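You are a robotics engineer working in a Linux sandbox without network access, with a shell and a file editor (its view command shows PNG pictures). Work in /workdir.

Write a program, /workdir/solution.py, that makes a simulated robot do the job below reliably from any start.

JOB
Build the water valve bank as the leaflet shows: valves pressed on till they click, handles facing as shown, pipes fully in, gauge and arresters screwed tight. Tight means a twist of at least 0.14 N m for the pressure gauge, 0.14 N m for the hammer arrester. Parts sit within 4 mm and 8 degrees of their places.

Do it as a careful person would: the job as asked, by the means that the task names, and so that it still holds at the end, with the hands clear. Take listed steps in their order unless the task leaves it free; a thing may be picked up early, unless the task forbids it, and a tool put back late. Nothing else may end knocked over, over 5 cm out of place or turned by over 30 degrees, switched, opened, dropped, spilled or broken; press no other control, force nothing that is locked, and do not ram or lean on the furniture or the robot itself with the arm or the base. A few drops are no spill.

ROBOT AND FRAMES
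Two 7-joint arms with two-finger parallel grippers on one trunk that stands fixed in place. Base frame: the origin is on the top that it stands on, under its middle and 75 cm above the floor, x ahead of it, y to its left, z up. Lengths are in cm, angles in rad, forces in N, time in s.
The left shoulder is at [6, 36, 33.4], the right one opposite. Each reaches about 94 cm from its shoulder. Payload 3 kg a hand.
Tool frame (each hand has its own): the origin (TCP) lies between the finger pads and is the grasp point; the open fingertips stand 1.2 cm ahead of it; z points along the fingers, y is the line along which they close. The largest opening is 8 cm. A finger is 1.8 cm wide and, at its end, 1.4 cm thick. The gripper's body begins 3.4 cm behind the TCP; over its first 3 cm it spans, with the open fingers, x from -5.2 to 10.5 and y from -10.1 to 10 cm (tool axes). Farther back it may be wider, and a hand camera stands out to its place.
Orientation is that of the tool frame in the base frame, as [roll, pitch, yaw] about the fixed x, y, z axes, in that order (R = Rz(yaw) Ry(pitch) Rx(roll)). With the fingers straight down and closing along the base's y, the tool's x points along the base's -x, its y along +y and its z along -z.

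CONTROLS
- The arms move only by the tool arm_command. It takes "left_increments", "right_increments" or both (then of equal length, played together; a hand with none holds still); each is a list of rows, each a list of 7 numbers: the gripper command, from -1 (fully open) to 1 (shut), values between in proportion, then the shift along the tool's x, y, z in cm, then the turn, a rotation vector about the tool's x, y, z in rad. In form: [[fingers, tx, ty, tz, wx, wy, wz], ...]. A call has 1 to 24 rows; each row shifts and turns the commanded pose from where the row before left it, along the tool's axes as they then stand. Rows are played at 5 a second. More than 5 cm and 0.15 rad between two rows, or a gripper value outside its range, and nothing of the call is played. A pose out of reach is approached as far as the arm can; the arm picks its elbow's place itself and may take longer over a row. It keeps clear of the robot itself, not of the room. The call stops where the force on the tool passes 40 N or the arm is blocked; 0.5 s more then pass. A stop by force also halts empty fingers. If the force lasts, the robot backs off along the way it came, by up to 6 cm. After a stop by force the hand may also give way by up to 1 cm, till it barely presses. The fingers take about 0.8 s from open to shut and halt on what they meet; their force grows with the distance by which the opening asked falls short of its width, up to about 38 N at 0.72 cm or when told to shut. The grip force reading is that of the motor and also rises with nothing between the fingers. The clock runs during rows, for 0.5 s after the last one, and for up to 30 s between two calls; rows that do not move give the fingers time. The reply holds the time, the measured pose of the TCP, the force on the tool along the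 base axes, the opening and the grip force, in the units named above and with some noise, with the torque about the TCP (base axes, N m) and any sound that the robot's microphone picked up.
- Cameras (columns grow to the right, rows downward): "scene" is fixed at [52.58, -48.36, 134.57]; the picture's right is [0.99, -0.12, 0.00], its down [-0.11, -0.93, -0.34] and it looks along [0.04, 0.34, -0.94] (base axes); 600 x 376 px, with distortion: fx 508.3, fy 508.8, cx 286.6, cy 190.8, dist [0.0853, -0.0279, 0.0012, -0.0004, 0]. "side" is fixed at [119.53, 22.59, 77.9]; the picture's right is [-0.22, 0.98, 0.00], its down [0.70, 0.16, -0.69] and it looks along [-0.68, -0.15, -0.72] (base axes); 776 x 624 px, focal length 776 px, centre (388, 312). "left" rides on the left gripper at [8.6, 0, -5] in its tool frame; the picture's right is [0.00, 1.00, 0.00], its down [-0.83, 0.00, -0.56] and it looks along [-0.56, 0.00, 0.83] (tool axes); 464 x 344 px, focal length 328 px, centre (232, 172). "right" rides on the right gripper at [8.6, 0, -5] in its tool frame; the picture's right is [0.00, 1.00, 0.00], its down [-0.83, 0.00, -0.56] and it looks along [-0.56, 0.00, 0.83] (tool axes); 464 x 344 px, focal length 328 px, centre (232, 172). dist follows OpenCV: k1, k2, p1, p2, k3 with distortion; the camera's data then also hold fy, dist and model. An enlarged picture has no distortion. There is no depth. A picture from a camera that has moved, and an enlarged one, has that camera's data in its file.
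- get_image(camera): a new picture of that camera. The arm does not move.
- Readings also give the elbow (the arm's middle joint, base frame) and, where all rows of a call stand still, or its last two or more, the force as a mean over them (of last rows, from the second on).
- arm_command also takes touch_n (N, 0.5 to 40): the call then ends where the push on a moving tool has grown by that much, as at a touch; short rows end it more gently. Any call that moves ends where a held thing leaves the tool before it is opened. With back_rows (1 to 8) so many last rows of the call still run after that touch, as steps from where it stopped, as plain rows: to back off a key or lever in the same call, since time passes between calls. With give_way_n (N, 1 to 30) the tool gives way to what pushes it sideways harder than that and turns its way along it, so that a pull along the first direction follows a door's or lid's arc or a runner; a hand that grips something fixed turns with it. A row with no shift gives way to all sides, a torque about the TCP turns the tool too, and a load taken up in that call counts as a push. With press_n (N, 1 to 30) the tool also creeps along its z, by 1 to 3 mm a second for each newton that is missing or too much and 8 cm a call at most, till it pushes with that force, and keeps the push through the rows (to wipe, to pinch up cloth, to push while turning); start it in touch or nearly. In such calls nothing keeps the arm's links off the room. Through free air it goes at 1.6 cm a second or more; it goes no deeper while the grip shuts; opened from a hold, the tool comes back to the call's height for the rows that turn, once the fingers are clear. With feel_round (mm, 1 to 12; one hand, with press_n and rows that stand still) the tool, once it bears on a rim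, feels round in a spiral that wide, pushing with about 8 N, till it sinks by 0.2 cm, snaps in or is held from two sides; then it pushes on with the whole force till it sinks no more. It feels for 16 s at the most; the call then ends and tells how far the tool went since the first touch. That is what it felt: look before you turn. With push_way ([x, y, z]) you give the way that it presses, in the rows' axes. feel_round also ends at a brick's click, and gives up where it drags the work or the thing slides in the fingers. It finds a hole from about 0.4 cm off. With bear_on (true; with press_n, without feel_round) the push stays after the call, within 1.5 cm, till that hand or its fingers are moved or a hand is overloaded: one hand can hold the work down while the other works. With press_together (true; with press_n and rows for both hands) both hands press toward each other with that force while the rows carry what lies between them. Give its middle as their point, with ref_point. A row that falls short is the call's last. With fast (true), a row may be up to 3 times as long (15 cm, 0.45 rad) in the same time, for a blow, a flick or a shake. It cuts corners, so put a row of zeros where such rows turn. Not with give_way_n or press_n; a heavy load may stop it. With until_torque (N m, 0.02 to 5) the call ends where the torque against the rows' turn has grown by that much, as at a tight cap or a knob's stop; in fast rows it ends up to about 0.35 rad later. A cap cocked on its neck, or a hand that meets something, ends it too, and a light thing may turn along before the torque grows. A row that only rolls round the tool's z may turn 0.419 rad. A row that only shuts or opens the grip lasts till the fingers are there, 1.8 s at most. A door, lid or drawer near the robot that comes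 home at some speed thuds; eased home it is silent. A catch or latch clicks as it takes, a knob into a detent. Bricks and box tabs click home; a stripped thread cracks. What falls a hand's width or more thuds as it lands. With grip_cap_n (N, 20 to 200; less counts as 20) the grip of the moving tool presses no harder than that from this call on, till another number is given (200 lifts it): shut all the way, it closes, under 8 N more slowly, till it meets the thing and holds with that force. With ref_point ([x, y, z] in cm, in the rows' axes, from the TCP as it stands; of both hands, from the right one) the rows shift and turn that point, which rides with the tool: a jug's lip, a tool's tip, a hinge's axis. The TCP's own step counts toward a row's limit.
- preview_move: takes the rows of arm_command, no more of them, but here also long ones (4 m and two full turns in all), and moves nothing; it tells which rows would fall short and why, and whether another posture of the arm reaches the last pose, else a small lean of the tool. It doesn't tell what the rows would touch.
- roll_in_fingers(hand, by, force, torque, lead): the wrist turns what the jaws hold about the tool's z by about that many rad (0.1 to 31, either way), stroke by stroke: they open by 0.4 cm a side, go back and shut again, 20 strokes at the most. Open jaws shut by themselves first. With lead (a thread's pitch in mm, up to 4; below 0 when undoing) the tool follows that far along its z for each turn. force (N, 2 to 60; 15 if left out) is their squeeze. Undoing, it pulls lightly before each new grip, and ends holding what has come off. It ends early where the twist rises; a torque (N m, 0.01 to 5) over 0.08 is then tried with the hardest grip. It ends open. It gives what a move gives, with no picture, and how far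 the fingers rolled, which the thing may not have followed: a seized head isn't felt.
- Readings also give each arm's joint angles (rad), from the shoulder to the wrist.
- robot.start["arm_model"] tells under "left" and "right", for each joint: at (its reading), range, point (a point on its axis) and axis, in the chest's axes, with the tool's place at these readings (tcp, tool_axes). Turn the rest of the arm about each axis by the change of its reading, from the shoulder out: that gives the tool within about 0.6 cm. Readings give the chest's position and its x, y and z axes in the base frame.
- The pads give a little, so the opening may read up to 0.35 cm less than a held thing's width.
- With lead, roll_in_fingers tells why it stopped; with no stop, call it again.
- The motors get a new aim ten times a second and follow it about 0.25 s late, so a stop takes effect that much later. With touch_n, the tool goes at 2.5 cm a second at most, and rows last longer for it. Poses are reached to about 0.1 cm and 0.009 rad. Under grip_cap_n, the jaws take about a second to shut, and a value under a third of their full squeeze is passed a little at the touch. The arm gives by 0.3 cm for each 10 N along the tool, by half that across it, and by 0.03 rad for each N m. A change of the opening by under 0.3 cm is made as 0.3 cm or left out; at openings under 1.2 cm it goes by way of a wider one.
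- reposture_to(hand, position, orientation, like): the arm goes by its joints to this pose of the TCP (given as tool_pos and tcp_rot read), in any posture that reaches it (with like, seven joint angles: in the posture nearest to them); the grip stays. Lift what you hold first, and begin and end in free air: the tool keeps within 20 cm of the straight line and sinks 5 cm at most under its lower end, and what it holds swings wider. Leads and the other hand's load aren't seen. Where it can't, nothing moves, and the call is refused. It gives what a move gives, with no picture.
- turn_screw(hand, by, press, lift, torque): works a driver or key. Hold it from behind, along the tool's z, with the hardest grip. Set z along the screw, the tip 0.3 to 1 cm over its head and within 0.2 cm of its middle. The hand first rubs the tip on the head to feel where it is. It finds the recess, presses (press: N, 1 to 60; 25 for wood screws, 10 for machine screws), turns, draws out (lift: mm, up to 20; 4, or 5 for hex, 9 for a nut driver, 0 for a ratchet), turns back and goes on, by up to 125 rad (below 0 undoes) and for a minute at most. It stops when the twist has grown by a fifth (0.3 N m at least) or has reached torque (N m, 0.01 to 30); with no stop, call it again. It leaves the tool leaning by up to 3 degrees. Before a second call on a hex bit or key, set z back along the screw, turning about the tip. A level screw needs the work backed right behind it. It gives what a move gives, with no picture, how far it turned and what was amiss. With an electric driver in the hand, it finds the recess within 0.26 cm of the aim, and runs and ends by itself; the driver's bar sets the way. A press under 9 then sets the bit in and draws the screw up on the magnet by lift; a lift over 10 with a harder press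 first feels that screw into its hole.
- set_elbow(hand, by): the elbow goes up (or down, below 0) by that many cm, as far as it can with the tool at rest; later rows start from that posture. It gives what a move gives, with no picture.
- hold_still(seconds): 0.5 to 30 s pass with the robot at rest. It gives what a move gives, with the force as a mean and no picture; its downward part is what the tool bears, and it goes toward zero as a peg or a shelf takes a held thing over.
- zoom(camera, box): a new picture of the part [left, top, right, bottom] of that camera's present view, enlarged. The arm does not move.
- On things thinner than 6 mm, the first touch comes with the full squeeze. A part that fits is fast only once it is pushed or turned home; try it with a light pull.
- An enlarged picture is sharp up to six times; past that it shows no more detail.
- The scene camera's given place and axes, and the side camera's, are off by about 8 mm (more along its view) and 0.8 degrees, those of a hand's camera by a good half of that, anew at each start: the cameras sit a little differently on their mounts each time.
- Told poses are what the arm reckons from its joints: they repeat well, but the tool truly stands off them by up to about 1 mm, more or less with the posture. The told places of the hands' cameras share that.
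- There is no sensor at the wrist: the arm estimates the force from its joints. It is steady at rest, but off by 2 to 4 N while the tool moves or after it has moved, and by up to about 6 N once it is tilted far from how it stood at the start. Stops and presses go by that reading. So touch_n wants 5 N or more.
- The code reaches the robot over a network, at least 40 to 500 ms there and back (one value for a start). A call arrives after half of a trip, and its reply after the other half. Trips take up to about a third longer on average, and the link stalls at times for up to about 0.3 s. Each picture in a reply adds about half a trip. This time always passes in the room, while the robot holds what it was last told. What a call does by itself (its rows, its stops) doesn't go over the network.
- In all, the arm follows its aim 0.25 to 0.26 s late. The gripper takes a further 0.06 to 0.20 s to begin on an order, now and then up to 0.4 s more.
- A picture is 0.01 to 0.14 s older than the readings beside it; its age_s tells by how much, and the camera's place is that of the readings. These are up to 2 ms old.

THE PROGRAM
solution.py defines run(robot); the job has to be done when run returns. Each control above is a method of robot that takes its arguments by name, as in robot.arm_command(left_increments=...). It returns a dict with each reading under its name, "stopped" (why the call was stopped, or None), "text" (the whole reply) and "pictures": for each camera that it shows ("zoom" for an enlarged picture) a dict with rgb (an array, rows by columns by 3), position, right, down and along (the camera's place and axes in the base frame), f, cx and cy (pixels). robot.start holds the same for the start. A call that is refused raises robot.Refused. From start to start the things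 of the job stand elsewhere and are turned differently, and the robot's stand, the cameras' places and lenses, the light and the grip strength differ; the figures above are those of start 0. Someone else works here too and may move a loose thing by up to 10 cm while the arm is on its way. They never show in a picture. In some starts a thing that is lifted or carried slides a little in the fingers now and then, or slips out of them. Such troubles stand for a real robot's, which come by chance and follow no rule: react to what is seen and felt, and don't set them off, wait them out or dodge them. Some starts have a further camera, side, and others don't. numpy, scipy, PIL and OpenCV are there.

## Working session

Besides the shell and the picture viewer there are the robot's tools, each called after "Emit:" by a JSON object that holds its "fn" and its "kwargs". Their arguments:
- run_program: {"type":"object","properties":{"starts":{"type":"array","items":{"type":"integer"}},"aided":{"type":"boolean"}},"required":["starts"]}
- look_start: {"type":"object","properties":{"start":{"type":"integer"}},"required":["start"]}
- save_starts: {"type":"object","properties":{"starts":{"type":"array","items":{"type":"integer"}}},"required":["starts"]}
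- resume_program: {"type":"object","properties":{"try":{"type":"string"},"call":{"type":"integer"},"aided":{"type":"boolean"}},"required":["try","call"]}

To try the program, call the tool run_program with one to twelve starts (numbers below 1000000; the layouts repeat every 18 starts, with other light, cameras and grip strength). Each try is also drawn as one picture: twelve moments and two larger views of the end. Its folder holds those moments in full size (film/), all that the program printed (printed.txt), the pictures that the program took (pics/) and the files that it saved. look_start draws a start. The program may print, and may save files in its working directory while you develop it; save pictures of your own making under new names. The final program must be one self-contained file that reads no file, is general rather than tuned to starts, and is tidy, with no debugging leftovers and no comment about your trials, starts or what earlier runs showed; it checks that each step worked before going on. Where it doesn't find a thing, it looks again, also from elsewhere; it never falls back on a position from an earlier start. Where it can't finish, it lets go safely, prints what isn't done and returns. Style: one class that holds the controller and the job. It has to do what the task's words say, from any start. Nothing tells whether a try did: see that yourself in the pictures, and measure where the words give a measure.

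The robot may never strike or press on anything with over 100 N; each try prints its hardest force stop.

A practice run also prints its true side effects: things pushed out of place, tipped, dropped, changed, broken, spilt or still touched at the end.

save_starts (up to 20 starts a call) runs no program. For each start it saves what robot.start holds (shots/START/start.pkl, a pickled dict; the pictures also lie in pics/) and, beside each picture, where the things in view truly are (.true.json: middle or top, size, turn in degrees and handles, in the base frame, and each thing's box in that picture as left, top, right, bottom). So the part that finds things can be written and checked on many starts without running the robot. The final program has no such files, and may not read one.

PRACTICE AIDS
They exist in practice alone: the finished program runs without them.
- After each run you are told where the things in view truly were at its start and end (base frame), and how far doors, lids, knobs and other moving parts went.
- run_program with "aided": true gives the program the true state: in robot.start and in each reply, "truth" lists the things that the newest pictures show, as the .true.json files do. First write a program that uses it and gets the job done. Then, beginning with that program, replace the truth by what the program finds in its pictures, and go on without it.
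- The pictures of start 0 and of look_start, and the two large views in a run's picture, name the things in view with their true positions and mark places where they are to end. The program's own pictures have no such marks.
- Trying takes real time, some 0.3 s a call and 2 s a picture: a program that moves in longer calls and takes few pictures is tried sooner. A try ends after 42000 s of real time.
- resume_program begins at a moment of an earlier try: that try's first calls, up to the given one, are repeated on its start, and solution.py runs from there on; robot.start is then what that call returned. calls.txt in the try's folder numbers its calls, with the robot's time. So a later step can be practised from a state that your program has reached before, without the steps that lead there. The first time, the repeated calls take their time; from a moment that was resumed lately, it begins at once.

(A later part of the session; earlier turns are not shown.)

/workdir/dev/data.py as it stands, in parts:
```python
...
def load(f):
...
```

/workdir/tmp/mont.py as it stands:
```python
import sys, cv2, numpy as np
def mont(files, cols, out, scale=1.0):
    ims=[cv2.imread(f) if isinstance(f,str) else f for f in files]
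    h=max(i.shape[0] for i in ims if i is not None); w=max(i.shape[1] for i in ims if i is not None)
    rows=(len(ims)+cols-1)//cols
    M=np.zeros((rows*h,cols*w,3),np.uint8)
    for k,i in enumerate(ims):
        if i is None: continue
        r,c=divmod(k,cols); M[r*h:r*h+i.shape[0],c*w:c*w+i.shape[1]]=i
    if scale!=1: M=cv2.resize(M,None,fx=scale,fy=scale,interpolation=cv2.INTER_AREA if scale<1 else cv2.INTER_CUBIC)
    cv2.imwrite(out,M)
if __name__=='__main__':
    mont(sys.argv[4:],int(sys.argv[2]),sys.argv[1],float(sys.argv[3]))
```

```bash
cd /workdir && cat src/00_head.py src/20_models.py; cat dev/log.py; cat tr.sh ov.sh pl.sh rs.sh mk.sh; ls runs | tail -20
```

```text
"""Builds the water valve bank with two arms, in the order of its leaflet.

Everything is found by matching shape models to the pictures. The hand cameras are calibrated on
the manifold, lying parts are stood up by passing them from hand to hand, and every joint is
checked by feel and by sight before the next one is begun. Lengths are in cm, angles in rad.
"""
import itertools
import math
from collections import Counter, namedtuple
from types import SimpleNamespace

import cv2
import numpy as np
from scipy.ndimage import median_filter
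from scipy.spatial import ConvexHull
from scipy.spatial.transform import Rotation

# ---------------------------------------------------------------- the kit
# The manifold's frame: x along the bars toward the end studs, y from COLD to HOT, z up from the table.

BOARD_TOP, PLATE_TOP, SEAT_HEIGHT, PIPE_HEIGHT = 0.9, 2.17, 6.5, 10.2
BARS = {RED: 4.65, BLUE: -4.65}
PORTS = {RED: (-13.55, -8.03, -2.5), BLUE: (-13.55, -8.03, -2.5, 3.02)}
GAUGE_STUD, END_STUD = 5.25, 13.3
FOOT = 0.6  # a standing part whose middle is this near to the board cannot be beside it
TIGHT = 0.14  # N m


def manifold_shape():
    shape = [block(DARK, (-17.25, 17.25), (-8.5, 8.5), (BOARD_TOP, PLATE_TOP), 0.2)]
    for tone, y in BARS.items():
        bar = dict(at=(0, y, 4.25), axis=X)
        shape += [block(tone, (-2.55, 2.55), (y - 3.68, y - 2.2), (2.0, PLATE_TOP + 0.02)),
                  rod(COPPER, -15.8, 15.76, 1.38, **bar), rod(BRASS, -16.92, -15.8, 1.68, sides=6, **bar)]
        for x in (-10.79, 9.27):
            shape += [block(tone, (x - 0.72, x + 0.72), (y - 1.92, y + 1.92), (1.8, 4.53), 0.15),
                      rod(tone, x - 0.67, x + 0.67, 1.5, **bar)]
        for x in PORTS[tone]:
            shape += [rod(COPPER, 4.25, SEAT_HEIGHT, 1.14, at=(x, y, 0)),
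                      lathe(COPPER, [(SEAT_HEIGHT, 0.74), (8.33, 0.74), (8.68, 0.6)], at=(x, y, 0))]
        for x in (END_STUD, GAUGE_STUD) if tone == RED else (END_STUD,):
            shape += [rod(BRASS, 5.1, SEAT_HEIGHT, 1.18, at=(x, y, 0), sides=6, phase=math.pi / 6),
                      rod(BRASS, SEAT_HEIGHT, 7.68, 0.54, at=(x, y, 0))]
    return shape


def rack_shape():
    pegs = [*itertools.product((-22.5, -29.25, -36.05), (-6.72, 1.32)), (-26.2, 9.05),
            (35.1, 4.8), (22.3, 3.45), (27.9, 3.45)]
    collars = [*itertools.product((22.5, 27.5, 32.5), (-8.25, -2.87)), (37.2, -5.6)]
    return ([rod(WOOD, BOARD_TOP, 2.55, 0.68, at=(x, y, 0), sides=12) for x, y in pegs]
            + [rod(WOOD, BOARD_TOP, 2.9, 1.4, at=(x, y, 0), sides=12) for x, y in collars])


def valve_shape(tone):
    return [block(tone, (1.96, 2.77), (-0.49, 0.49), (1.23, 4.77), 0.22), rod(tone, 0.18, 0.7, 1.4),
            rod(tone, 5.3, 5.82, 1.4), rod(BRASS, 0, 6, 1.34), rod(STEEL, -0.01, 6.01, 0.9, sides=16),
            rod(BRASS, 1.2, 2.0, 0.43, at=3 * Z, axis=X, sides=12)]


def pipe_shape(tone):
    return [lathe(tone, [(0.01, 0.6), (0.15, 0.74), (9.85, 0.74), (9.99, 0.6)]), rod(DARK, 0, 10, 0.45, sides=16)]


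def gauge_shape():
    return [rod(WHITE, 4.7, 4.88, 2.34, sides=32), rod(BRASS, 0, 1.4, 1.2), rod(DARK, -0.01, 1, 0.6, sides=12),
            rod(BRASS, 1.4, 2.53, 0.69, sides=12), rod(STEEL, 2.52, 2.6, 2.24, sides=32),
            lathe(BEVEL, [(2.53, 2.24), (2.85, 2.5)], sides=32), rod(STEEL, 2.85, 4.5, 2.5, sides=32),
            lathe(BEVEL, [(4.5, 2.5), (4.87, 2.34)], sides=32)]


def arrester_shape():
    return [rod(WHITE, 4.6, 7.1, 1.24), rod(BRASS, 0, 1.2, 1.17),
            lathe(COPPER, [(1.2, 0.92), (2.3, 1.18), (8.88, 1.18), (9.6, 0.9), (9.7, 0.4)])]


Rest = namedtuple("Rest", "pose headings key anchors usual")


def resting(shape, turns, headings, anchors, usual=False):
    """How the shape, turned in that order, rests on the level z = 0.

    With it go the number of headings to try, and the solids whose tone gives it away in a picture.
    """
    pose = np.eye(4)
    for turn in turns:
        pose = turned(turn) @ pose
    return Rest(raised(pose, -apply(pose, corners_of(shape))[:, 2].min()), headings, shape[anchors[0]].tone,
                [shape[k].middle for k in anchors], usual)


def pattern(name, shape, rests, **more):
    """What it takes to find a shape in a picture."""
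    size = np.ptp(corners_of(shape), axis=0).max()
    return SimpleNamespace(name=name, shape=shape, skin=skin(shape, max(0.45, size / 35)), rests=rests, **more)


QUARTER = math.pi / 2
MOUNT, PASS, SHIFT = range(3)
Grasp = namedtuple("Grasp", "pose width use cost")


def grasps(use, width, heights, spins, pitches=around(24), depths=(0, 0.35, 0.7), offset=0.0):
    """Tool poses in a part's frame: closing across its axis, pitched away from it, stopping short by a depth.

    They serve to MOUNT the part, to PASS it to the other hand, or just to SHIFT it to a better place.
    """
    return [Grasp(frame(height * Z + math.copysign(offset, math.cos(spin)) * heading(spin), rot((spin - QUARTER) * Z))
                  @ backed(turned((math.pi + pitch) * Y), depth), width, use, 2 * use + 2 * depth + 0.3 * k)
            for (k, height), spin, pitch, depth in itertools.product(enumerate(heights), spins, pitches, depths)]


def passing(width, heights, spins, least_pitch=1.3, **more):
    """Grasps that leave the part's top to the other hand, with the camera on the far side."""
    pitches = [pitch for pitch in around(24) if math.cos(pitch) < math.cos(least_pitch)]
    return [grasp for grasp in grasps(PASS, width, heights, spins, pitches, **more) if grasp.pose[2, 0] < 0.01]


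def round_grasps(width, top, low, low_width):
    return (grasps(MOUNT, width, [top], around(24), [0], (0, 0.5)) + passing(low_width, [low], around(24))
            + grasps(SHIFT, width, [top], around(24), [-0.17, -0.1, 0.1, 0.17, *around(24)], (0, 0.5)))


def valve_grasps():
    """A valve's body has ten flats, and turns in the fingers till they lie on two of them."""
    beside = [QUARTER + half + sign * offset for half in (0, math.pi) for sign in (-1, 1) for offset in (0.31, 0.84)]
    by_ends = [Grasp(frame(3 * Z, axes_from(heading(angle), heading(angle - QUARTER))) @ frame((aside, 0, -depth)),
                     6.0, SHIFT, 4 + depth + abs(aside))
               for angle in around(24) for aside in (-0.5, 0, 0.5) for depth in (0, 0.35, 0.7, 1.1, 1.4)]
    handle_in_view = [grasp._replace(cost=0.5 * (grasp.pose[0, 0] < 0))
                      for grasp in grasps(MOUNT, 2.7, [5.4], beside, [0], [0])]
    return (handle_in_view + by_ends + grasps(SHIFT, 2.7, (5.0, 2.0, 3.0, 4.0, 1.0), beside)
            + grasps(SHIFT, 4.15, (3.0, 2.2, 3.8, 1.4, 4.6), [0, math.pi], depths=(0, 0.3, 0.6, 0.9), offset=0.7)
            + passing(4.15, (2.0, 2.5, 3.0), [0, math.pi], 1.5, depths=(0, 0.3, 0.6), offset=0.7)
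            + passing(2.7, (2.0, 2.5, 3.0), beside))


# The hand may stand askew to a grasp by these turns, at a cost: shutting squares the part.
SKEWS = [(turned((roll, 0, yaw)), abs(roll) + 3 * abs(yaw)) for roll in (0, -0.15, 0.15, -0.3, 0.3) for yaw in (0, -0.2, 0.2)]


def end_over_end(length):
    return frame(length * Z, rot(math.pi * X))


def part(name, shape, rests, holds, entry, threaded=False, handle=False):
    """A kind of part; `entry` is how high above its seat it stands when it only just meets its mate.

    Only a pipe goes in by either end. A valve's ends look alike, but just one of them clicks.
    """
    length = corners_of(shape)[:, 2].max()
    flips = [np.eye(4)] if threaded or handle else [np.eye(4), end_over_end(length)]
    return pattern(name, shape, [resting(shape, *rest) for rest in rests], middle=length / 2 * Z,
                   core=np.linspace(0.15, 0.85, 6)[:, None] * length * Z, length=length, flips=flips,
                   girth=corners_of(shape)[:, 1].max(),
                   grasps=holds, entry=entry, threaded=threaded, handle=handle)


COLOUR_NAMES = {RED: "red", BLUE: "blue"}
STANDING, LYING = ((), 1, [0], True), ([QUARTER * X], 48, [0])
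VALVES = {tone: part(f"{colour} valve", valve_shape(tone), [((), 18, [0, 2], True), ([QUARTER * X, 0.3 * Y], 24, [0, 1], True)],
                     valve_grasps(), 2.18, handle=True) for tone, colour in COLOUR_NAMES.items()}
PIPES = {tone: part(f"{colour} pipe", pipe_shape(tone), [STANDING, LYING], round_grasps(1.5, 7.6, 4.0, 1.5), 2.3)
         for tone, colour in COLOUR_NAMES.items()}
GAUGE = part("gauge", gauge_shape(), [STANDING, ([math.pi * X], 1, [1]), ([1.08 * X], 24, [0]), ([QUARTER * X], 24, [0]),
                                      ([QUARTER * X], 24, [1])], round_grasps(5.0, 3.8, 0.7, 2.2), 1.18, threaded=True)
ARRESTER = part("arrester", arrester_shape(), [STANDING, LYING], round_grasps(2.4, 8.0, 4.2, 2.4), 1.18, threaded=True)
KINDS = [GAUGE, ARRESTER, *VALVES.values(), *PIPES.values()]

Seat = namedtuple("Seat", "name kind pose")


def leaflet_steps():
    """Every part's place on the manifold, in the leaflet's order. All handles point to the COLD side."""
    def seat(kind, where, x, tone, height=SEAT_HEIGHT):
        return Seat(f"{kind.name} {where}", kind, frame((x, BARS[tone], height), rot(-QUARTER * Z)))

    steps = [seat(GAUGE, "on the HOT bar", GAUGE_STUD, RED), seat(ARRESTER, "on the HOT bar", END_STUD, RED),
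             seat(ARRESTER, "on the COLD bar", END_STUD, BLUE)]
    for kinds, height in ((VALVES, SEAT_HEIGHT), (PIPES, PIPE_HEIGHT)):
        steps += [seat(kinds[tone], f"at port {k + 1}", x, tone, height)
                  for tone in (RED, BLUE) for k, x in enumerate(PORTS[tone])]
    return steps


STEPS = leaflet_steps()
BOARD = [block(WOOD, (-40, 40), (-11.5, 17.4), (0, BOARD_TOP))]
RACK = rack_shape()
MANIFOLD = pattern("manifold", manifold_shape(), [Rest(np.eye(4), 90, RED, [(0, 1.71, PLATE_TOP)], True)])
LEAFLET = [loft((0, (-21.5, 21.5), (0, 17)), (26, (-21.5, 21.5), (14.8, 17)), (28, (-20, 20), (16, 16.5)))]
BEHIND_BOARD = [loft((0, (-32, 24), (21.5, 45)), (28, (-32, 24), (35, 45)))]
TABLE = [block(PLAIN, (-60, 140), (-110, 110), (-5, 0))]


UNSEEN_TABLE = [block(PLAIN, (18, 110), (-45, 60), (0, 28))]
UNSEEN_PARTS = [block(PLAIN, (-45, 45), (-16, 20), (0, 11))]

# ======== dev only
import pickle, time, traceback, io, os
RESUME=None
MTRUE=turned(math.pi/4*Z)@frame((40,-32.5,0))
def R_(v,n=2): return np.round(np.asarray(v,float),n).tolist()
GLOBALS=[*KINDS,*STEPS,*(k.shape for k in KINDS),MANIFOLD.shape,BOARD,RACK,LEAFLET,BEHIND_BOARD,UNSEEN_PARTS,UNSEEN_TABLE,TABLE]
GID={id(g):k for k,g in enumerate(GLOBALS)}
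def dump_state(j):
    b=io.BytesIO(); p=pickle.Pickler(b); p.persistent_id=lambda o: GID.get(id(o))
    d={k:v for k,v in j.__dict__.items() if k not in('robot','arms','stand','fixed_cameras','first_pictures','reading','parked','snags') and not callable(v)}
    p.dump(d); return b.getvalue()
def load_state(data):
    u=pickle.Unpickler(io.BytesIO(data)); u.persistent_load=lambda k: GLOBALS[k]; return u.load()
class Spy:
    def __init__(s,r): s.r=r; s.start=r.start; s.Refused=r.Refused; s.log=[]; s.stack=[]; s.st=dict(r.start); s.truth=r.start.get('truth'); s.n=0; s.states={}; s.fails=[]; s.seen=[]
    def __getattr__(s,name):
        def f(**kw):
            try: rep=getattr(s.r,name)(**kw)
            except s.r.Refused as e:
                print('   REFUSED',s.n,name,kw.get('hand'),R_(kw.get('position',0),0),str(e)[:150]); raise
            s.n+=1
            s.st.update({k:v for k,v in rep.items() if k!='pictures'})
            h=kw.get('hand') or ('left' if 'left_increments' in kw else 'right')
            if name in('zoom','get_image'):
                if 'heard' in rep['text']: print('    .',s.n,'in picture',[l for l in rep['text'].split('\n') if 'heard' in l])
                s.truth=rep.get('truth'); j=s.job; pic=dict(list(rep['pictures'].values())[0])
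                pic['rgb']=cv2.imencode('.jpg',np.asarray(pic['rgb'],np.uint8),[cv2.IMWRITE_JPEG_QUALITY,98,cv2.IMWRITE_JPEG_SAMPLING_FACTOR,cv2.IMWRITE_JPEG_SAMPLING_FACTOR_444])[1]
                s.log.append(dict(cam=kw['camera'],tag='/'.join(s.stack[1:]),n=s.n,step=len(j.mounted),pic=pic,truth=rep.get('truth'),st={k:v for k,v in s.st.items() if k.startswith(('left_','right_','time'))},state=dump_state(j),
                    mounts={k:m.pose for k,m in j.mounts.items()},mounted=[p.seat.name for p in j.mounted],taken={k:v.taken for k,v in j.held.items()},bank=j.bank.pose,board=j.board.pose,leaflet=j.leaflet.pose,loose=[(p.kind.name,p.pose) for p in j.loose],held={k:(v.part.kind.name,v.grip) for k,v in j.held.items()}))
            elif name!='preview_move':
                extra=[l for l in rep['text'].split('\n') if not l.startswith(('left_','right_','time','chest','truth','stops so far')) and l.strip() and 'joints allow' not in l]
                opts={k:v for k,v in kw.items() if k in('touch_n','press_n','feel_round','until_torque','by')}
                d=np.abs(np.array(rep[h+'_joint angles'])-kw['like']).max() if 'like' in kw else 0
                if extra or d>.3 or 'press_n' in kw or 'by' in kw or s.stack[-1]=='screw_tight' and len(kw.get(h+'_increments',()))==3:
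                    print(f"    . {s.n} t{rep['time']:.0f} {s.stack[-1]} {name[:4]} {h[0]} {opts} p{R_(rep[h+'_tool_pos'])} F{rep[h+'_force']} Tz{rep[h+'_wrist_torque'][2]} w{rep[h+'_width']}",f'dq{d:.1f}'*int(d>.3),[e[:150] for e in extra])
            return rep
        return f
def near_truth(spy,c,name):
    ts=[t for t in spy.truth or [] if name.split()[-1] in t['name'] and (name.split()[0] in t['name'])]
    return min(ts,key=lambda t:np.linalg.norm(np.subtract(t['centre'],c)),default=None)
def centre_of(p): return apply(p.pose,p.kind.middle+(.7*X if p.kind.handle else 0))
def err(spy,p):
    t=near_truth(spy,centre_of(p),p.kind.name)
    return '' if t is None else f"err{R_(centre_of(p)-t['centre'])} y{t['yaw']} t{t['tilt']}/{math.degrees(math.acos(np.clip(p.pose[2,2],-1,1))):.0f}"
def inM(p): return R_(apply(inverse(MTRUE),p),1)
LASTFIT=[0]; FITS=[]
_fit=fit
def fit(*a,**k):
    LASTFIT[0]=_fit(*a,**k); FITS.append(LASTFIT[0]); return LASTFIT[0]
_wwu=wrong_way_up
def wrong_way_up(*a):
    r=_wwu(*a)
    if r: print('   REVERSED by seams')
    return r
def spied(robot):
    spy=Spy(robot)
    if RESUME:
        saved=pickle.load(open(f'/workdir/runs/{RESUME[0]}/states.pkl','rb')); now=robot.start; spy.start=saved['start']; spy.n=RESUME[1]
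    j=ValveBankJob(spy); spy.job=j; cpu={}
    if RESUME:
        j.__dict__.update(load_state(saved[RESUME[1]])); j.reading.update(now); [t.__dict__.setdefault('doubts',0) for t in j.mounted]
    spy.states['start']=dict(spy.start)
    def wrap(name):
        f=getattr(j,name)
        def g(*a,**k):
            spy.stack.append(name); t=time.process_time(); nf=len(FITS)
            if name=='mount': print(f"== {a[0].name} call {spy.n} t{spy.st['time']} cpu {time.process_time():.0f}")
            if name in('mount','inspect') or name=='survey' and not j.held: spy.states[spy.n]=dump_state(j)
            try: r=f(*a,**k)
            except RuntimeError as e:
                if not hasattr(e,'told'):
                    e.told=1; print('   !!',spy.n,'/'.join(spy.stack[2:]),e,'fit',round(LASTFIT[0],2)); spy.fails.append((len(j.mounted),str(e)))
                    if spy.fails.count(spy.fails[-1])>=4 or len(spy.fails)>16: raise ValueError('dev abort')
                raise
            finally: spy.stack.pop(); cpu[name]=cpu.get(name,0)+time.process_time()-t
            if name=='calibrate': d=inverse(MTRUE)@j.bank.pose; print('  bank',R_(d[:3,3]),R_(rotvec(d)[2],4),{k:R_(m.pose[:3,3]) if k in HANDS else bool(m.aligned) for k,m in j.mounts.items()},'leaflet',R_((inverse(MTRUE)@j.leaflet.pose)[:2,3],1),j.leaflet.shape is LEAFLET)
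            if name=='survey': print('  survey',spy.n,'missing',[k.name for k in j.missing()],[(p.kind.name[:1]+p.kind.name.split()[-1][:1],inM(middle_of(p)),R_(p.match)) for p in j.loose if getattr(p,'match',1)<.75],f'{time.process_time()-t:.0f}s')
            if name=='plan_pick': print('  plan',r and (r.hand,r.part.kind.name,inM(middle_of(r.part)),'use',r.grasp.use,'w',r.grasp.width,round(r.opening,2),'lean',R_(angle_between(r.tool[:3,2],-Z)),'cost',R_(r.cost)),f'{time.process_time()-t:.1f}s')
            if name=='plan_meeting': print('  meeting',r and (inM(r.offer[:3,3]),R_(r.cost),R_(r.grasp.cost)),f'{time.process_time()-t:.1f}s')
            if name=='glance': print('  glance',spy.n,r,err(spy,a[1]),'loose',len(j.loose),'of',sum(j.needed(k) for k in KINDS))
            if name=='check_hold': h=j.held[a[0]]; print(f"  hold {spy.n} {spy.stack[-1]} m{R_(FITS[nf:])}{' SLID' if h.taken is h.grip else ''} w{j.width(a[0])} tcp{R_(inverse(h.grip)[:3,3])} ax{R_(h.grip[:3,2],3)}",err(spy,h.part))
            if name in('draw_off','turn_over'): print('   !! note',spy.n,name,r)
            if name=='pick' and not r: p=a[0]; tl=p.part.pose@p.flip@p.grasp.pose@p.skew; print('  abort',spy.n,R_(gap(tl,p.tool)),'room',R_(grasp_rooms(tl[None],np.array([p.opening]),j.things())[0]),R_(tl[:3,3]-p.tool[:3,3]))
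            if name=='put_down': print('  put',inM(middle_of(j.loose[-1])),R_(j.loose[-1].pose[2,2]))
            if name=='follow_bank': spy.bankfit=R_(FITS[nf:])
            if name=='aim': d=inverse(MTRUE)@j.bank.pose; print(f"   aim m{spy.bankfit} part-seat",R_(j.held[a[0]].part.pose[:3,3]-(r@j.held[a[0]].grip)[:3,3]),'bank',R_(d[:2,3]),R_(np.degrees(rotvec(d)[2]),1),'spin',R_(rotvec(r[:3,:3]@j.tool(a[0])[:3,:3].T),3))
            if name=='check_seat' and spy.stack[-1]!='inspect': d=inverse(a[1].seat.pose)@a[1].place; print(f"  offset {spy.n} {a[1].seat.name} m{spy.bankfit} {LASTFIT[0]:.2f} z{r[0]:.2f} spin{R_(np.degrees(rotvec(d)[2]),1)}",err(spy,a[1]))
            if name=='check_seat' and spy.stack[-1]=='inspect': spy.seen=spy.seen+[f"{a[1].kind.name[0]}{a[1].kind.name.split()[-1][0]}{LASTFIT[0]:.2f}/{r[0]:.1f}/{math.degrees(r[1]):.0f}"]
            if name=='inspect': print('  inspect',spy.n,' '.join(spy.seen),'DUE' if not all(t.right for t in j.mounted) else ''); spy.seen=[]
            return r
        setattr(j,name,g)
    for n in 'work mount calibrate survey plan_pick plan_meeting glance check_hold aim check_seat follow_bank grip_again pick hand_over put_down set_on secure screw_tight press_home recover fetch travel peer find_bank align_fixed_cameras withdraw placing inspect retire pull_out turn_over draw_off'.split():
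        if hasattr(j,n): wrap(n)
    return spy,j,cpu
def run(robot):
    import sys
    spy,j,cpu=spied(robot); out=sys.stdout; sys.stdout=open('trace.txt','w',buffering=1)
    try:
        if RESUME: spy.stack.append('work'); j.begin=lambda:None
        j.work()
    except Exception: traceback.print_exc(file=sys.stdout)
    finally:
        sys.stdout.close(); sys.stdout=out; L=open('trace.txt').read().split('\n')
        print('troubles',sum('!!' in l for l in L),[l[6:110] for l in L if '!!' in l][:3]); print(L[-2][:150])
        pickle.dump(spy.log,open('log.pkl','wb')); pickle.dump(spy.states,open('states.pkl','wb')); print('cpu',round(time.process_time()),{k:round(v) for k,v in cpu.items() if v>40 and k not in('work','mount','fetch')})
#!/bin/bash
# tr.sh run [from-call] [to-call]: compact trace
awk -v a=${2:-0} -v b=${3:-99999} '{n=""; if($1=="."||$1=="!!"||$1=="hold"||$1=="glance"||$1=="offset"||$1=="survey"||$1=="REFUSED")n=$2; if(n!="")c=n+0; if(c>=a&&c<=b)print}' /workdir/runs/$1/trace.txt | sed -e 's/stopped in row \([0-9]*\) ([a-z]* hand): the force on the tool changed by as much.*/TOUCH row \1/' -e 's/the [a-z]* tool went since the first touch/went/' -e 's/, /,/g' -e 's/it sank and bears again.*/SANK/' -e "s/'//g" | cut -c1-${W:-210}
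#!/bin/bash
# ov.sh RUN...: overview of troubles
cd /workdir; for r in "$@"; do echo "#### $r"; grep -E "!!|leant|DUE|in picture|REFUSED|thud|survey" runs/$r/trace.txt | grep -v "peer/travel the left arm cannot\|survey [0-9]* missing \[\] \[\]" | sed -e 's/^ *//' -e 's/ \. \([0-9]*\) t[0-9]* \([a-z_]*\) .*heard/ \1 \2 heard/' -e 's/^\. \([0-9]*\) t[0-9]* \([a-z_]*\) .*heard: thud.*/\1 thud/' -e 's/; the commanded pose is now the measured one//' -e 's/did not [a-z ]* (stopped.*held thing left the tool)/SLIP/' -e 's/is not in the \([a-z]*\) hand as it should be/NOTHELD \1/' -e "s/'//g" -e 's/, /,/g' -e 's/ fit [0-9.]*$//' -e 's/gg0[^ ]* aa[^ ]* aa[^ ]*//' | cut -c1-${W:-170}; done
#!/bin/bash
# pl.sh RUN from to: plans, aborts, puts
cd /workdir; W=400 ./tr.sh $1 $2 $3 | grep -E "^==|plan|abort|put |meeting|REVERSED|!!|hold .* pick" | sed -e 's/np.float64//' -e 's/ cpu.*//' -e 's/ err.*//' -e 's/ m\[[^]]*\]//' -e 's/valve/v/' | cut -c1-${W:-120}
#!/bin/bash
# rs.sh RUN CALL: dev build that resumes
cd /workdir; sed "s/^RESUME=None/RESUME=('$1',$2)/" dev/log.py > tmp/log_rs.py; ./mk.sh tmp/log_rs.py
#!/bin/bash
cd /workdir; cat src/*.py "$@" > solution.py; python3 -c "import time; t=time.time(); import solution; print('import ok',round(time.time()-t,1))"
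031_start242
031_start243
031_start244
031_start246
031_start247
031_start249
031_start250
031_start251
031_start253
031_start254
031_start256
032_start240
033_start258
033_start260
033_start261
033_start262
033_start267
033_start269
033_start271
033_start274
```

```bash
cd /workdir && ./pl.sh 033_start261 0 9999 | head -150; ./ov.sh 033_start261
```

```text
== gauge on the HOT bar call 66 t94.5
  plan None 0.0s
  plan (left,gauge,[43.0,3.4,2.4],use,0,w,5.0,(6.6),lean,0.0,cost,0.01) 1.4s
  hold 77 pick w4.99 tcp[0.08,-0.01,3.65] ax[0.001,-0.003,-1.0]
== arrester on the HOT bar call 102 t272.6
  plan None 0.0s
  plan (left,arrester,[28.0,3.5,5.7],use,0,w,2.4,(4.0),lean,0.0,cost,0.0) 1.5s
  hold 113 pick w2.38 tcp[0.08,-0.01,8.09] ax[0.007,-0.0,-1.0]
== arrester on the COLD bar call 137 t402.4
  plan None 0.0s
  plan (left,arrester,[22.2,3.5,5.7],use,0,w,2.4,(4.0),lean,0.0,cost,0.0) 1.2s
  hold 148 pick w2.38 tcp[0.03,-0.02,7.98] ax[0.01,-0.001,-1.0]
== red v at port 1 call 172 t532.2
  plan (left,red v,[-9.8,13.9,2.4],use,1,w,4.15,(5.75),lean,0.02,cost,4.28) 1.3s
  plan None 29.5s
  plan (right,blue v,[-15.7,11.6,2.4],use,2,w,6.0,(6.9),lean,0.29,cost,6.38) 6.2s
  abort 179 [0.16,0.11] room -0.44 [0.15,0.01,-0.05]
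  plan (left,red v,[-9.8,13.9,2.4],use,1,w,4.15,(5.75),lean,0.02,cost,4.3) 1.2s
  plan (left,blue v,[-15.6,11.6,2.3],use,2,w,4.15,(5.75),lean,0.31,cost,8.92) 28.1s
  plan None 0.0s
  plan (right,red v,[-23.6,14.4,2.4],use,1,w,4.15,(5.75),lean,0.03,cost,4.18) 2.9s
  hold 191 pick w4.1 tcp[0.79,0.07,1.97] ax[-1.0,0.001,-0.013]
  meeting ([-25.5,1.7,11.1],0.04,0.0) 0.2s
== red v at port 1 call 225 t672.8
  plan (right,red v,[-13.6,4.6,9.5],use,0,w,2.7,(4.3),lean,0.0,cost,0.02) 0.2s
== red v at port 2 call 246 t705.5
  plan (left,red v,[-9.8,13.9,2.4],use,1,w,4.15,(5.75),lean,0.02,cost,4.3) 1.1s
  plan (left,blue v,[-15.6,11.6,2.3],use,2,w,4.15,(5.75),lean,0.31,cost,8.77) 30.3s
  plan None 0.0s
  plan (left,red v,[-9.8,13.9,2.4],use,1,w,4.15,(5.75),lean,0.02,cost,4.3) 1.4s
  hold 260 pick w4.1 tcp[0.88,0.18,1.88] ax[-0.999,0.001,0.04]
  meeting ([-23.6,3.2,19.8],0.05,0.0) 1.5s
== red v at port 3 call 293 t807.7
  plan None 0.0s
  plan (left,red v,[-31.8,1.0,2.4],use,2,w,6.0,(7.6),lean,0.02,cost,4.8) 1.2s
  hold 308 pick w5.99 tcp[-0.01,-0.11,3.0] ax[0.0,-1.0,0.001]
  plan None 1.9s
  plan (left,red v,[-25.8,14.5,2.3],use,1,w,4.15,(5.75),lean,0.02,cost,3.59) 0.6s
  plan None 0.6s
  plan None 0.7s
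  plan (left,red v,[-25.8,14.5,2.3],use,1,w,4.15,(5.75),lean,0.02,cost,4.18) 1.1s
  plan None 0.7s
  plan (left,red v,[18.4,14.5,2.3],use,1,w,4.15,(5.75),lean,0.02,cost,3.63) 0.6s
   !! 310 fetch/put_down the left hand did not arrive (stopped in row 2 (left hand): the held thing left the tool; the c
== red v at port 3 call 337 t883.2
  plan None 0.0s
  plan (left,red v,[-24.8,13.6,2.4],use,1,w,4.15,(5.75),lean,0.05,cost,3.78) 0.4s
  hold 350 pick w4.09 tcp[0.75,0.06,2.07] ax[-1.0,0.003,0.013]
  meeting ([-23.7,3.2,19.8],0.32,0.0) 2.9s
== blue v at port 1 call 391 t976.0
  plan None 0.0s
  plan (left,blue v,[-40.3,-9.8,2.4],use,1,w,2.7,(4.3),lean,0.22,cost,3.88) 1.5s
  hold 406 pick w2.64 tcp[-0.4,0.36,1.92] ax[-0.969,-0.001,0.248]
  meeting ([-16.8,0.5,20.3],-0.11,0.0) 2.3s
   !! note 440 draw_off False
== blue v at port 2 call 447 t1064.7
  plan None 0.0s
  plan (left,blue v,[-31.6,-13.1,2.0],use,1,w,4.15,(5.75),lean,0.19,cost,4.69) 4.0s
  hold 461 pick w4.09 tcp[0.63,0.44,1.9] ax[-1.0,-0.001,0.007]
  meeting ([-23.6,3.3,19.9],-0.0,0.0) 2.0s
== blue v at port 3 call 495 t1142.7
  plan None 0.0s
  plan (left,blue v,[-35.5,8.3,2.4],use,2,w,6.0,(7.6),lean,0.26,cost,5.26) 5.4s
  hold 509 pick w6.0 tcp[-0.11,0.28,3.04] ax[0.0,-1.0,-0.0]
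  plan None 1.2s
  plan None 1.6s
  plan None 1.2s
  plan None 1.2s
  plan None 1.9s
  plan None 1.3s
  plan None 2.4s
  plan None 1.0s
  plan None 1.3s
  plan None 1.3s
  plan None 1.4s
  plan (left,blue v,[-25.8,14.5,2.3],use,1,w,4.15,(5.75),lean,0.06,cost,3.75) 0.9s
  plan None 0.6s
  plan (left,blue v,[21.8,12.0,2.3],use,1,w,4.15,(5.75),lean,0.06,cost,3.71) 0.9s
  plan (left,blue v,[21.8,14.5,2.3],use,1,w,4.15,(5.75),lean,0.06,cost,3.71) 0.9s
  put [21.8,12.0,2.3] 0.0
  plan None 0.0s
  plan (left,blue v,[21.8,12.0,2.3],use,1,w,4.15,(5.75),lean,0.06,cost,3.71) 1.0s
  hold 528 pick w4.09 tcp[0.62,0.49,2.01] ax[-1.0,-0.001,0.03]
  meeting ([-23.6,3.3,20.0],-0.0,0.0) 1.8s
== blue v at port 4 call 562 t1275.0
  plan None 0.0s
  plan None 24.9s
  plan None 0.0s
   !! 562 fetch no blue v could be taken fit 0.96
== blue v at port 4 call 587 t1334.0
  plan None 0.0s
  plan None 25.3s
  plan None 0.0s
   !! 587 fetch no blue v could be taken fit 0.91
== blue v at port 4 call 609 t1391.9
  plan None 0.0s
  plan None 25.7s
  plan None 0.0s
   !! 609 fetch no blue v could be taken fit 0.93
== blue v at port 4 call 631 t1449.7
  plan None 0.0s
  plan None 26.2s
  plan None 0.0s
   !! 631 fetch no blue v could be taken fit 0.9
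    if spy.fails.count(spy.fails[-1])>=4 or len(spy.fails)>16: raise ValueError(dev abort)
ValueError: dev abort
#### 033_start261
310 thud
!! 310 fetch/put_down the left hand SLIP
!! note 440 draw_off False
!! 562 fetch no blue valve could be taken
!! 587 fetch no blue valve could be taken
!! 609 fetch no blue valve could be taken
!! 631 fetch no blue valve could be taken
```

```bash
cd /workdir && ./tr.sh 033_start261 418 460; echo ------; ./tr.sh 033_start267 462 495
```

```text
  hold 419 hand_over m[0.97] w2.64 tcp[0.11,0.04,5.45] ax[-0.001,-0.033,-0.999] err[-0.08,0.05,0.11] y49.0 t55/55
  hold 423 aim m[0.98] w2.64 tcp[-0.05,0.01,5.43] ax[-0.018,-0.004,-1.0] err[0.12,-0.05,0.06] y44.0 t2/2
   aim m[0.93] part-seat [0.28,-0.16,12.73] bank [0.17,-0.01] 0.3 spin [-0.002,0.037,0.022]
  hold 426 aim m[0.99] w2.64 tcp[-0.05,0.03,5.41] ax[-0.012,-0.004,-1.0] err[0.05,-0.08,0.11] y45.0 t1/0
   aim m[0.93] part-seat [-0.01,0.02,5.16] bank [0.16,-0.01] 0.3 spin [-0.005,-0.004,-0.002]
  hold 428 aim m[1.0] w2.64 tcp[-0.07,0.02,5.44] ax[-0.012,-0.004,-1.0] err[0.07,-0.05,-0.01] y45.0 t1/0
   aim m[0.91] part-seat [-0.02,0.06,3.37] bank [0.17,-0.04] 0.2 spin [-0.005,-0.004,-0.006]
    . 430 t1043 set_on arm_ r {touch_n: 6} p[45.16,-7.44,12.97] F[0.3,0.9,-1.1] Tz-0.01 w2.64  ["TOUCH row 9
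    . 431 t1045 set_on arm_ r {press_n: 24} p[45.21,-7.39,12.11] F[-5.8,-3.8,18.6] Tz-0.02 w2.64  []
  hold 432 aim m[1.0] w2.64 tcp[-0.08,0.06,5.46] ax[-0.009,-0.004,-1.0] err[0.11,-0.08,0.05] y44.0 t1/0
   aim m[0.96] part-seat [0.02,0.04,0.14] bank [0.15,-0.05] 0.3 spin [-0.001,-0.005,0.0]
  hold 433 aim m[1.0] w2.64 tcp[-0.09,0.06,5.49] ax[-0.008,-0.004,-1.0] err[0.12,-0.09,0.02] y44.0 t1/0
   aim m[0.95] part-seat [0.02,0.03,0.11] bank [0.16,-0.04] 0.3 spin [-0.002,-0.005,0.001]
    . 434 t1048 mount arm_ r {press_n: 30} p[45.15,-7.4,11.92] F[-8.2,-4.2,30.9] Tz-0.02 w2.63  []
  hold 435 aim m[0.99] w2.63 tcp[-0.05,0.03,5.39] ax[-0.011,-0.005,-1.0] err[0.08,-0.04,0.04] y45.0 t0/0
   aim m[0.95] part-seat [0.02,0.05,0.01] bank [0.16,-0.02] 0.3 spin [-0.001,0.005,-0.006]
    . 436 t1051 mount arm_ r {press_n: 30} p[45.16,-7.4,11.91] F[-7.7,-3.6,28.5] Tz-0.02 w2.63  []
  hold 437 aim m[0.98] w2.63 tcp[-0.05,0.03,5.39] ax[-0.014,-0.006,-1.0] err[0.1,-0.05,0.03] y45.0 t0/0
   aim m[0.95] part-seat [0.03,0.04,-0.0] bank [0.17,-0.03] 0.3 spin [0.0,0.008,-0.012]
    . 438 t1054 mount arm_ r {press_n: 5} p[45.16,-7.4,11.91] F[1.9,3.5,1.8] Tz-0.08 w2.63  []
    . 439 t1055 draw_off arm_ r {touch_n: 10} p[45.1,-7.42,11.91] F[-1.5,0.1,3.4] Tz-0.04 w2.63  ["TOUCH row 2
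    . 440 t1056 draw_off arm_ r {touch_n: 10} p[45.08,-7.42,11.92] F[-0.8,2.7,2.2] Tz-0.05 w2.63  ["TOUCH row 2
    . 441 t1058 press_home arm_ r {press_n: 30} p[45.11,-7.41,11.91] F[-10.1,-3.5,29.0] Tz-0.04 w2.62  []
    . 442 t1060 press_home arm_ r {press_n: 5} p[45.11,-7.41,11.91] F[-1.7,2.6,4.2] Tz-0.03 w2.62  []
  hold 443 aim m[0.98] w2.62 tcp[-0.03,0.06,5.38] ax[-0.014,-0.004,-1.0] err[0.11,-0.07,0.04] y45.0 t0/0
   aim m[0.96] part-seat [0.02,0.02,-0.0] bank [0.1,0.01] 0.2 spin [0.003,0.003,-0.013]
  offset 446 blue valve at port 1 m[0.94] 0.99 z0.05 spin-0.0 err[0.1,-0.09,0.0] y45.0 t0/0
== blue valve at port 2 call 447 t1064.7 cpu 248
  plan None 0.0s
  plan (left,blue valve,[-31.6,-13.1,2.0],use,1,w,4.15,np.float64(5.75),lean,0.19,cost,4.69) 4.0s
  glance 452 True err[0.18,-0.08,0.17] y-56.0 t80/80 loose 10 of 10
  glance 455 True err[0.18,-0.07,0.14] y-56.0 t80/80 loose 10 of 10
------
  hold 465 aim m[0.66,0.99] SLID w2.69 tcp[-0.01,0.02,5.4] ax[-0.01,0.001,-1.0] err[-0.04,0.03,0.08] y26.0 t0/0
   aim m[0.85] part-seat [-0.02,-0.06,12.81] bank [0.2,0.16] -0.3 spin [-0.0,0.006,0.321]
  hold 468 aim m[0.99] w2.69 tcp[-0.01,0.03,5.35] ax[-0.012,0.003,-1.0] err[-0.0,0.06,0.15] y45.0 t0/0
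   aim m[0.86] part-seat [0.01,0.06,5.13] bank [0.2,0.16] -0.3 spin [0.0,-0.001,0.009]
  hold 470 aim m[0.99] w2.69 tcp[-0.0,0.05,5.36] ax[-0.012,0.001,-1.0] err[-0.03,0.09,0.06] y45.0 t0/0
   aim m[0.85] part-seat [-0.02,-0.03,3.32] bank [0.19,0.16] -0.3 spin [0.003,-0.002,-0.005]
    . 472 t1147 set_on arm_ r {touch_n: 6} p[52.8,0.48,13.12] F[1.8,4.2,0.7] Tz0.19 w2.69  ["TOUCH row 8
    . 473 t1150 set_on arm_ r {press_n: 24} p[52.86,0.55,12.09] F[-4.7,-2.5,16.9] Tz0.25 w2.69  []
  hold 474 aim m[0.97] w2.69 tcp[-0.01,0.05,5.39] ax[-0.017,-0.001,-1.0] err[-0.07,0.08,0.11] y44.0 t1/1
   aim m[0.87] part-seat [0.02,-0.05,0.12] bank [0.2,0.13] -0.2 spin [0.012,0.0,0.009]
  hold 475 aim m[0.98] w2.69 tcp[-0.01,0.05,5.38] ax[-0.017,-0.002,-1.0] err[-0.07,0.08,0.12] y44.0 t1/1
   aim m[0.87] part-seat [0.02,-0.05,0.11] bank [0.2,0.13] -0.2 spin [0.012,0.0,0.009]
    . 476 t1154 mount arm_ r {press_n: 30} p[52.88,0.54,11.96] F[-8.1,-6.0,28.0] Tz0.26 w2.69  []
  hold 477 aim m[0.99] w2.69 tcp[-0.03,0.03,5.29] ax[-0.028,-0.006,-1.0] err[-0.03,0.09,0.18] y45.0 t1/0
   aim m[0.88] part-seat [0.03,-0.03,0.07] bank [0.23,0.13] -0.3 spin [0.005,-0.001,0.007]
    . 478 t1157 mount arm_ r {press_n: 30} p[52.89,0.56,11.91] F[-8.1,-5.8,29.7] Tz0.19 w2.69  []
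  hold 479 aim m[0.98] w2.69 tcp[-0.03,0.04,5.27] ax[-0.033,-0.007,-0.999] err[-0.04,0.1,0.15] y45.0 t1/0
   aim m[0.88] part-seat [0.03,-0.01,0.06] bank [0.22,0.12] -0.3 spin [0.006,-0.002,0.005]
    . 480 t1160 mount arm_ r {press_n: 5} p[52.87,0.55,11.91] F[3.9,2.1,3.3] Tz0.19 w2.69  []
    . 481 t1162 draw_off arm_ r {touch_n: 10} p[52.77,0.53,11.92] F[2.2,2.4,1.2] Tz0.24 w2.69  ["TOUCH row 3
    . 482 t1163 draw_off arm_ r {touch_n: 10} p[52.76,0.52,11.92] F[2.1,2.5,0.7] Tz0.21 w2.69  ["TOUCH row 2
    . 483 t1166 press_home arm_ r {press_n: 30} p[52.84,0.53,11.9] F[-5.2,-5.1,27.8] Tz0.24 w2.69  []
    . 484 t1168 press_home arm_ r {press_n: 5} p[52.82,0.53,11.9] F[4.9,2.5,2.4] Tz0.2 w2.69  []
  hold 485 aim m[0.98] w2.69 tcp[-0.02,0.03,5.27] ax[-0.032,-0.006,-0.999] err[0.01,0.09,0.14] y44.0 t1/0
   aim m[0.88] part-seat [0.03,-0.02,0.06] bank [0.22,0.14] -0.3 spin [0.0,0.007,0.007]
  offset 488 blue valve at port 3 m[0.88] 0.97 z0.09 spin-0.4 err[-0.03,0.08,0.0] y44.0 t1/0
== blue valve at port 4 call 489 t1174.1 cpu 174
  plan None 0.0s
  plan (left,blue valve,[-36.8,11.1,2.3],use,2,w,6.0,np.float64(7.6),lean,0.3,cost,7.36) 25.5s
  glance 495 True err[0.08,0.08,0.1] y170.0 t90/90 loose 8 of 8
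```

```bash
cd /workdir && cat > tmp/h1.py <<'E'
import pickle,sys,numpy as np
for run in sys.argv[1:]:
    L=pickle.load(open(f'/workdir/runs/{run}/log.pkl','rb')) if 0 else None
E
cat dev/real.py | head -40; cat tmp/q3.py; ls runs/033_start267; grep -c "snap" runs/033_*/trace.txt; grep "snap" runs/033_start267/trace.txt | cut -c1-220; grep "snap" runs/033_start261/trace.txt | cut -c1-220
```

```text
import sys,os,glob,pickle,time
os.environ['OMP_NUM_THREADS']='1'
exec(''.join(open(f).read() for f in sorted(glob.glob('/workdir/src/*.py')))); exec(open('/workdir/dev/log.py').read())
def toolof(st,h): return frame(st[h+"_tool_pos"],Rotation.from_euler("xyz",st[h+"_tcp_rot"]).as_matrix())
def park_all(j):
    for h in HANDS:
        set_pose(j,h,PARKING[h]); j.parked[h]=j.link_bodies(h,j.joints(h))
def set_pose(j,h,pose,q=None):
    if q is None: q=j.posture_for(h,[pose],[])[0]
    j.reading[h+'_joint angles']=q; j.reading[h+'_tool_pos']=pose[:3,3]; j.reading[h+'_tcp_rot']=Rotation.from_matrix(pose[:3,:3]).as_euler('xyz')
def real(run,call=None):
    S=pickle.load(open(f'/workdir/runs/{run}/states.pkl','rb')); j=ValveBankJob(SimpleNamespace(start=S['start']))
    j.__dict__.update(load_state(S[S['last'] if call is None else call])); park_all(j); return j
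def draw(j,res,n,s=6):
    im=np.full((46*s,96*s,3),235,np.uint8); P=lambda p:(np.array([(p[...,0]+50)*s,(28-p[...,1])*s]).T*16).astype(np.int32)
    col={RED:(0,0,200),BLUE:(200,60,0),DARK:(60,60,60),BRASS:(0,170,200),COPPER:(40,100,190),WOOD:(150,190,215),PLAIN:(200,200,200),WHITE:(255,255,255),STEEL:(170,170,170),BEVEL:(170,170,170)}
    for b in [j.leaflet,j.stand,j.board,j.bank,j.rack]+j.loose+j.mounted:
        for pc in sorted(b.shape,key=lambda pc:pc.corners[:,2].max()):
            c=tuple(int(x*.8) for x in col[pc.tone]) if b is j.rack else col[pc.tone]
            cv2.fillConvexPoly(im,cv2.convexHull(P(apply(inverse(MTRUE)@b.pose,pc.corners))),c,cv2.LINE_AA,4)
    for p,t in res:
        q=P(apply(inverse(MTRUE),middle_of(p)))//16; cv2.putText(im,t,(q[0]-20,q[1]-12),0,.42,(255,255,255),3); cv2.putText(im,t,(q[0]-20,q[1]-12),0,.42,(0,110,0),1)
    cv2.putText(im,str(n),(500,25),0,.8,(0,0,0),2); return im
R20=sorted(os.path.basename(p) for p in glob.glob('/workdir/runs/020_start*'))
sys.path.insert(0,'/workdir/tmp')
from mont import mont
np.set_printoptions(precision=3,suppress=True,linewidth=170)
_LOGS={}
def logof(run):
    if run not in _LOGS: _LOGS[run]=(pickle.load(open(f'/workdir/runs/{run}/log.pkl','rb')),pickle.load(open(f'/workdir/runs/{run}/states.pkl','rb'))['start'])
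    return _LOGS[run]
_J={}
def at(run,n):
    """job as it stood just after picture n was taken, and that view"""
    L,start=logof(run); e=next(e for e in L if e['n']==n)
    if run not in _J: _J[run]=ValveBankJob(SimpleNamespace(start=start))
    j=_J[run]; j.__dict__.update(load_state(e['state'])); j.reading.update(e['st']); j.e=e
    pic=dict(e['pic']); pic['rgb']=cv2.imdecode(pic['rgb'],1)
    for h,hold in j.held.items(): hold.part.pose=j.tool(h)@hold.grip
    j.call=lambda *a,**k: {'pictures':{e['cam']:pic,'zoom':pic}}
exec(open('/workdir/dev/real.py').read())
for run in sorted(os.path.basename(p) for a in sys.argv[1:] for p in glob.glob(f'/workdir/runs/{a}*')):
    L,_=logof(run); last={}
    for e in L:
        for t in e['truth'] or []:
            if 'valve' in t['name'] and abs(t['centre'][2]-9.7)<.45:
                p=apply(inverse(MTRUE),t['centre']); key=str(int(round((p[0]+13.55)/5.52))+1)+('R' if p[1]>0 else 'B'); y=(t['yaw']-45+90)%180-90
                if key not in last or abs(y-last[key][-1][1])>1 or abs(t['centre'][2]-last[key][-1][2])>.05: last.setdefault(key,[]).append((e['n'],int(y),t['centre'][2]))
    print(run,last); _LOGS.clear()
calls.txt
film
film.png
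log.pkl
pics
printed.txt
solution.py
states.pkl
trace.txt
runs/033_start258/trace.txt:7
runs/033_start260/trace.txt:7
runs/033_start261/trace.txt:5
runs/033_start262/trace.txt:7
runs/033_start267/trace.txt:6
runs/033_start269/trace.txt:7
runs/033_start271/trace.txt:7
runs/033_start274/trace.txt:7
    . 209 t638 set_on arm_ r {'press_n': 24} p[38.48, -0.75, 11.92] F[-4.6, -0.2, 18.9] Tz0.13 w2.69  ['heard: snap']
    . 254 t722 set_on arm_ l {'press_n': 24} p[42.31, 2.96, 12.54] F[-4.3, 5.7, 21.1] Tz0.13 w2.61  ['heard: snap']
    . 344 t919 set_on arm_ r {'press_n': 24} p[46.3, 7.1, 12.02] F[-4.6, -6.7, 24.0] Tz0.09 w2.65  ['heard: snap']
    . 379 t975 set_on arm_ r {'press_n': 24} p[44.99, -7.27, 11.97] F[-6.3, -0.4, 22.7] Tz0.13 w2.57  ['heard: snap']
    . 426 t1061 set_on arm_ r {'press_n': 24} p[48.95, -3.24, 11.8] F[-5.7, -4.1, 24.0] Tz0.3 w2.69  ['heard: snap']
    . 581 t1409 set_on arm_ r {'press_n': 24} p[56.75, 4.35, 11.96] F[-6.9, -6.6, 22.7] Tz0.19 w2.69  ['heard: snap']
    . 217 t664 set_on arm_ l {'press_n': 24} p[38.47, -1.09, 12.49] F[-1.9, 5.8, 21.5] Tz-0.04 w2.64  ['heard: snap']
    . 285 t799 set_on arm_ r {'press_n': 24} p[42.45, 2.92, 12.01] F[-4.3, -6.1, 24.0] Tz-0.05 w2.66  ['heard: snap']
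    . 375 t958 set_on arm_ r {'press_n': 24} p[46.31, 6.82, 12.14] F[-5.1, -4.0, 17.6] Tz-0.02 w2.68  ['heard: snap']
    . 486 t1133 set_on arm_ r {'press_n': 24} p[48.95, -3.4, 11.94] F[-5.3, -2.7, 20.8] Tz0.12 w2.69  ['heard: snap']
    . 554 t1266 set_on arm_ r {'press_n': 24} p[52.79, 0.45, 11.96] F[-7.4, -7.2, 23.2] Tz0.0 w2.65  ['heard: snap']
```

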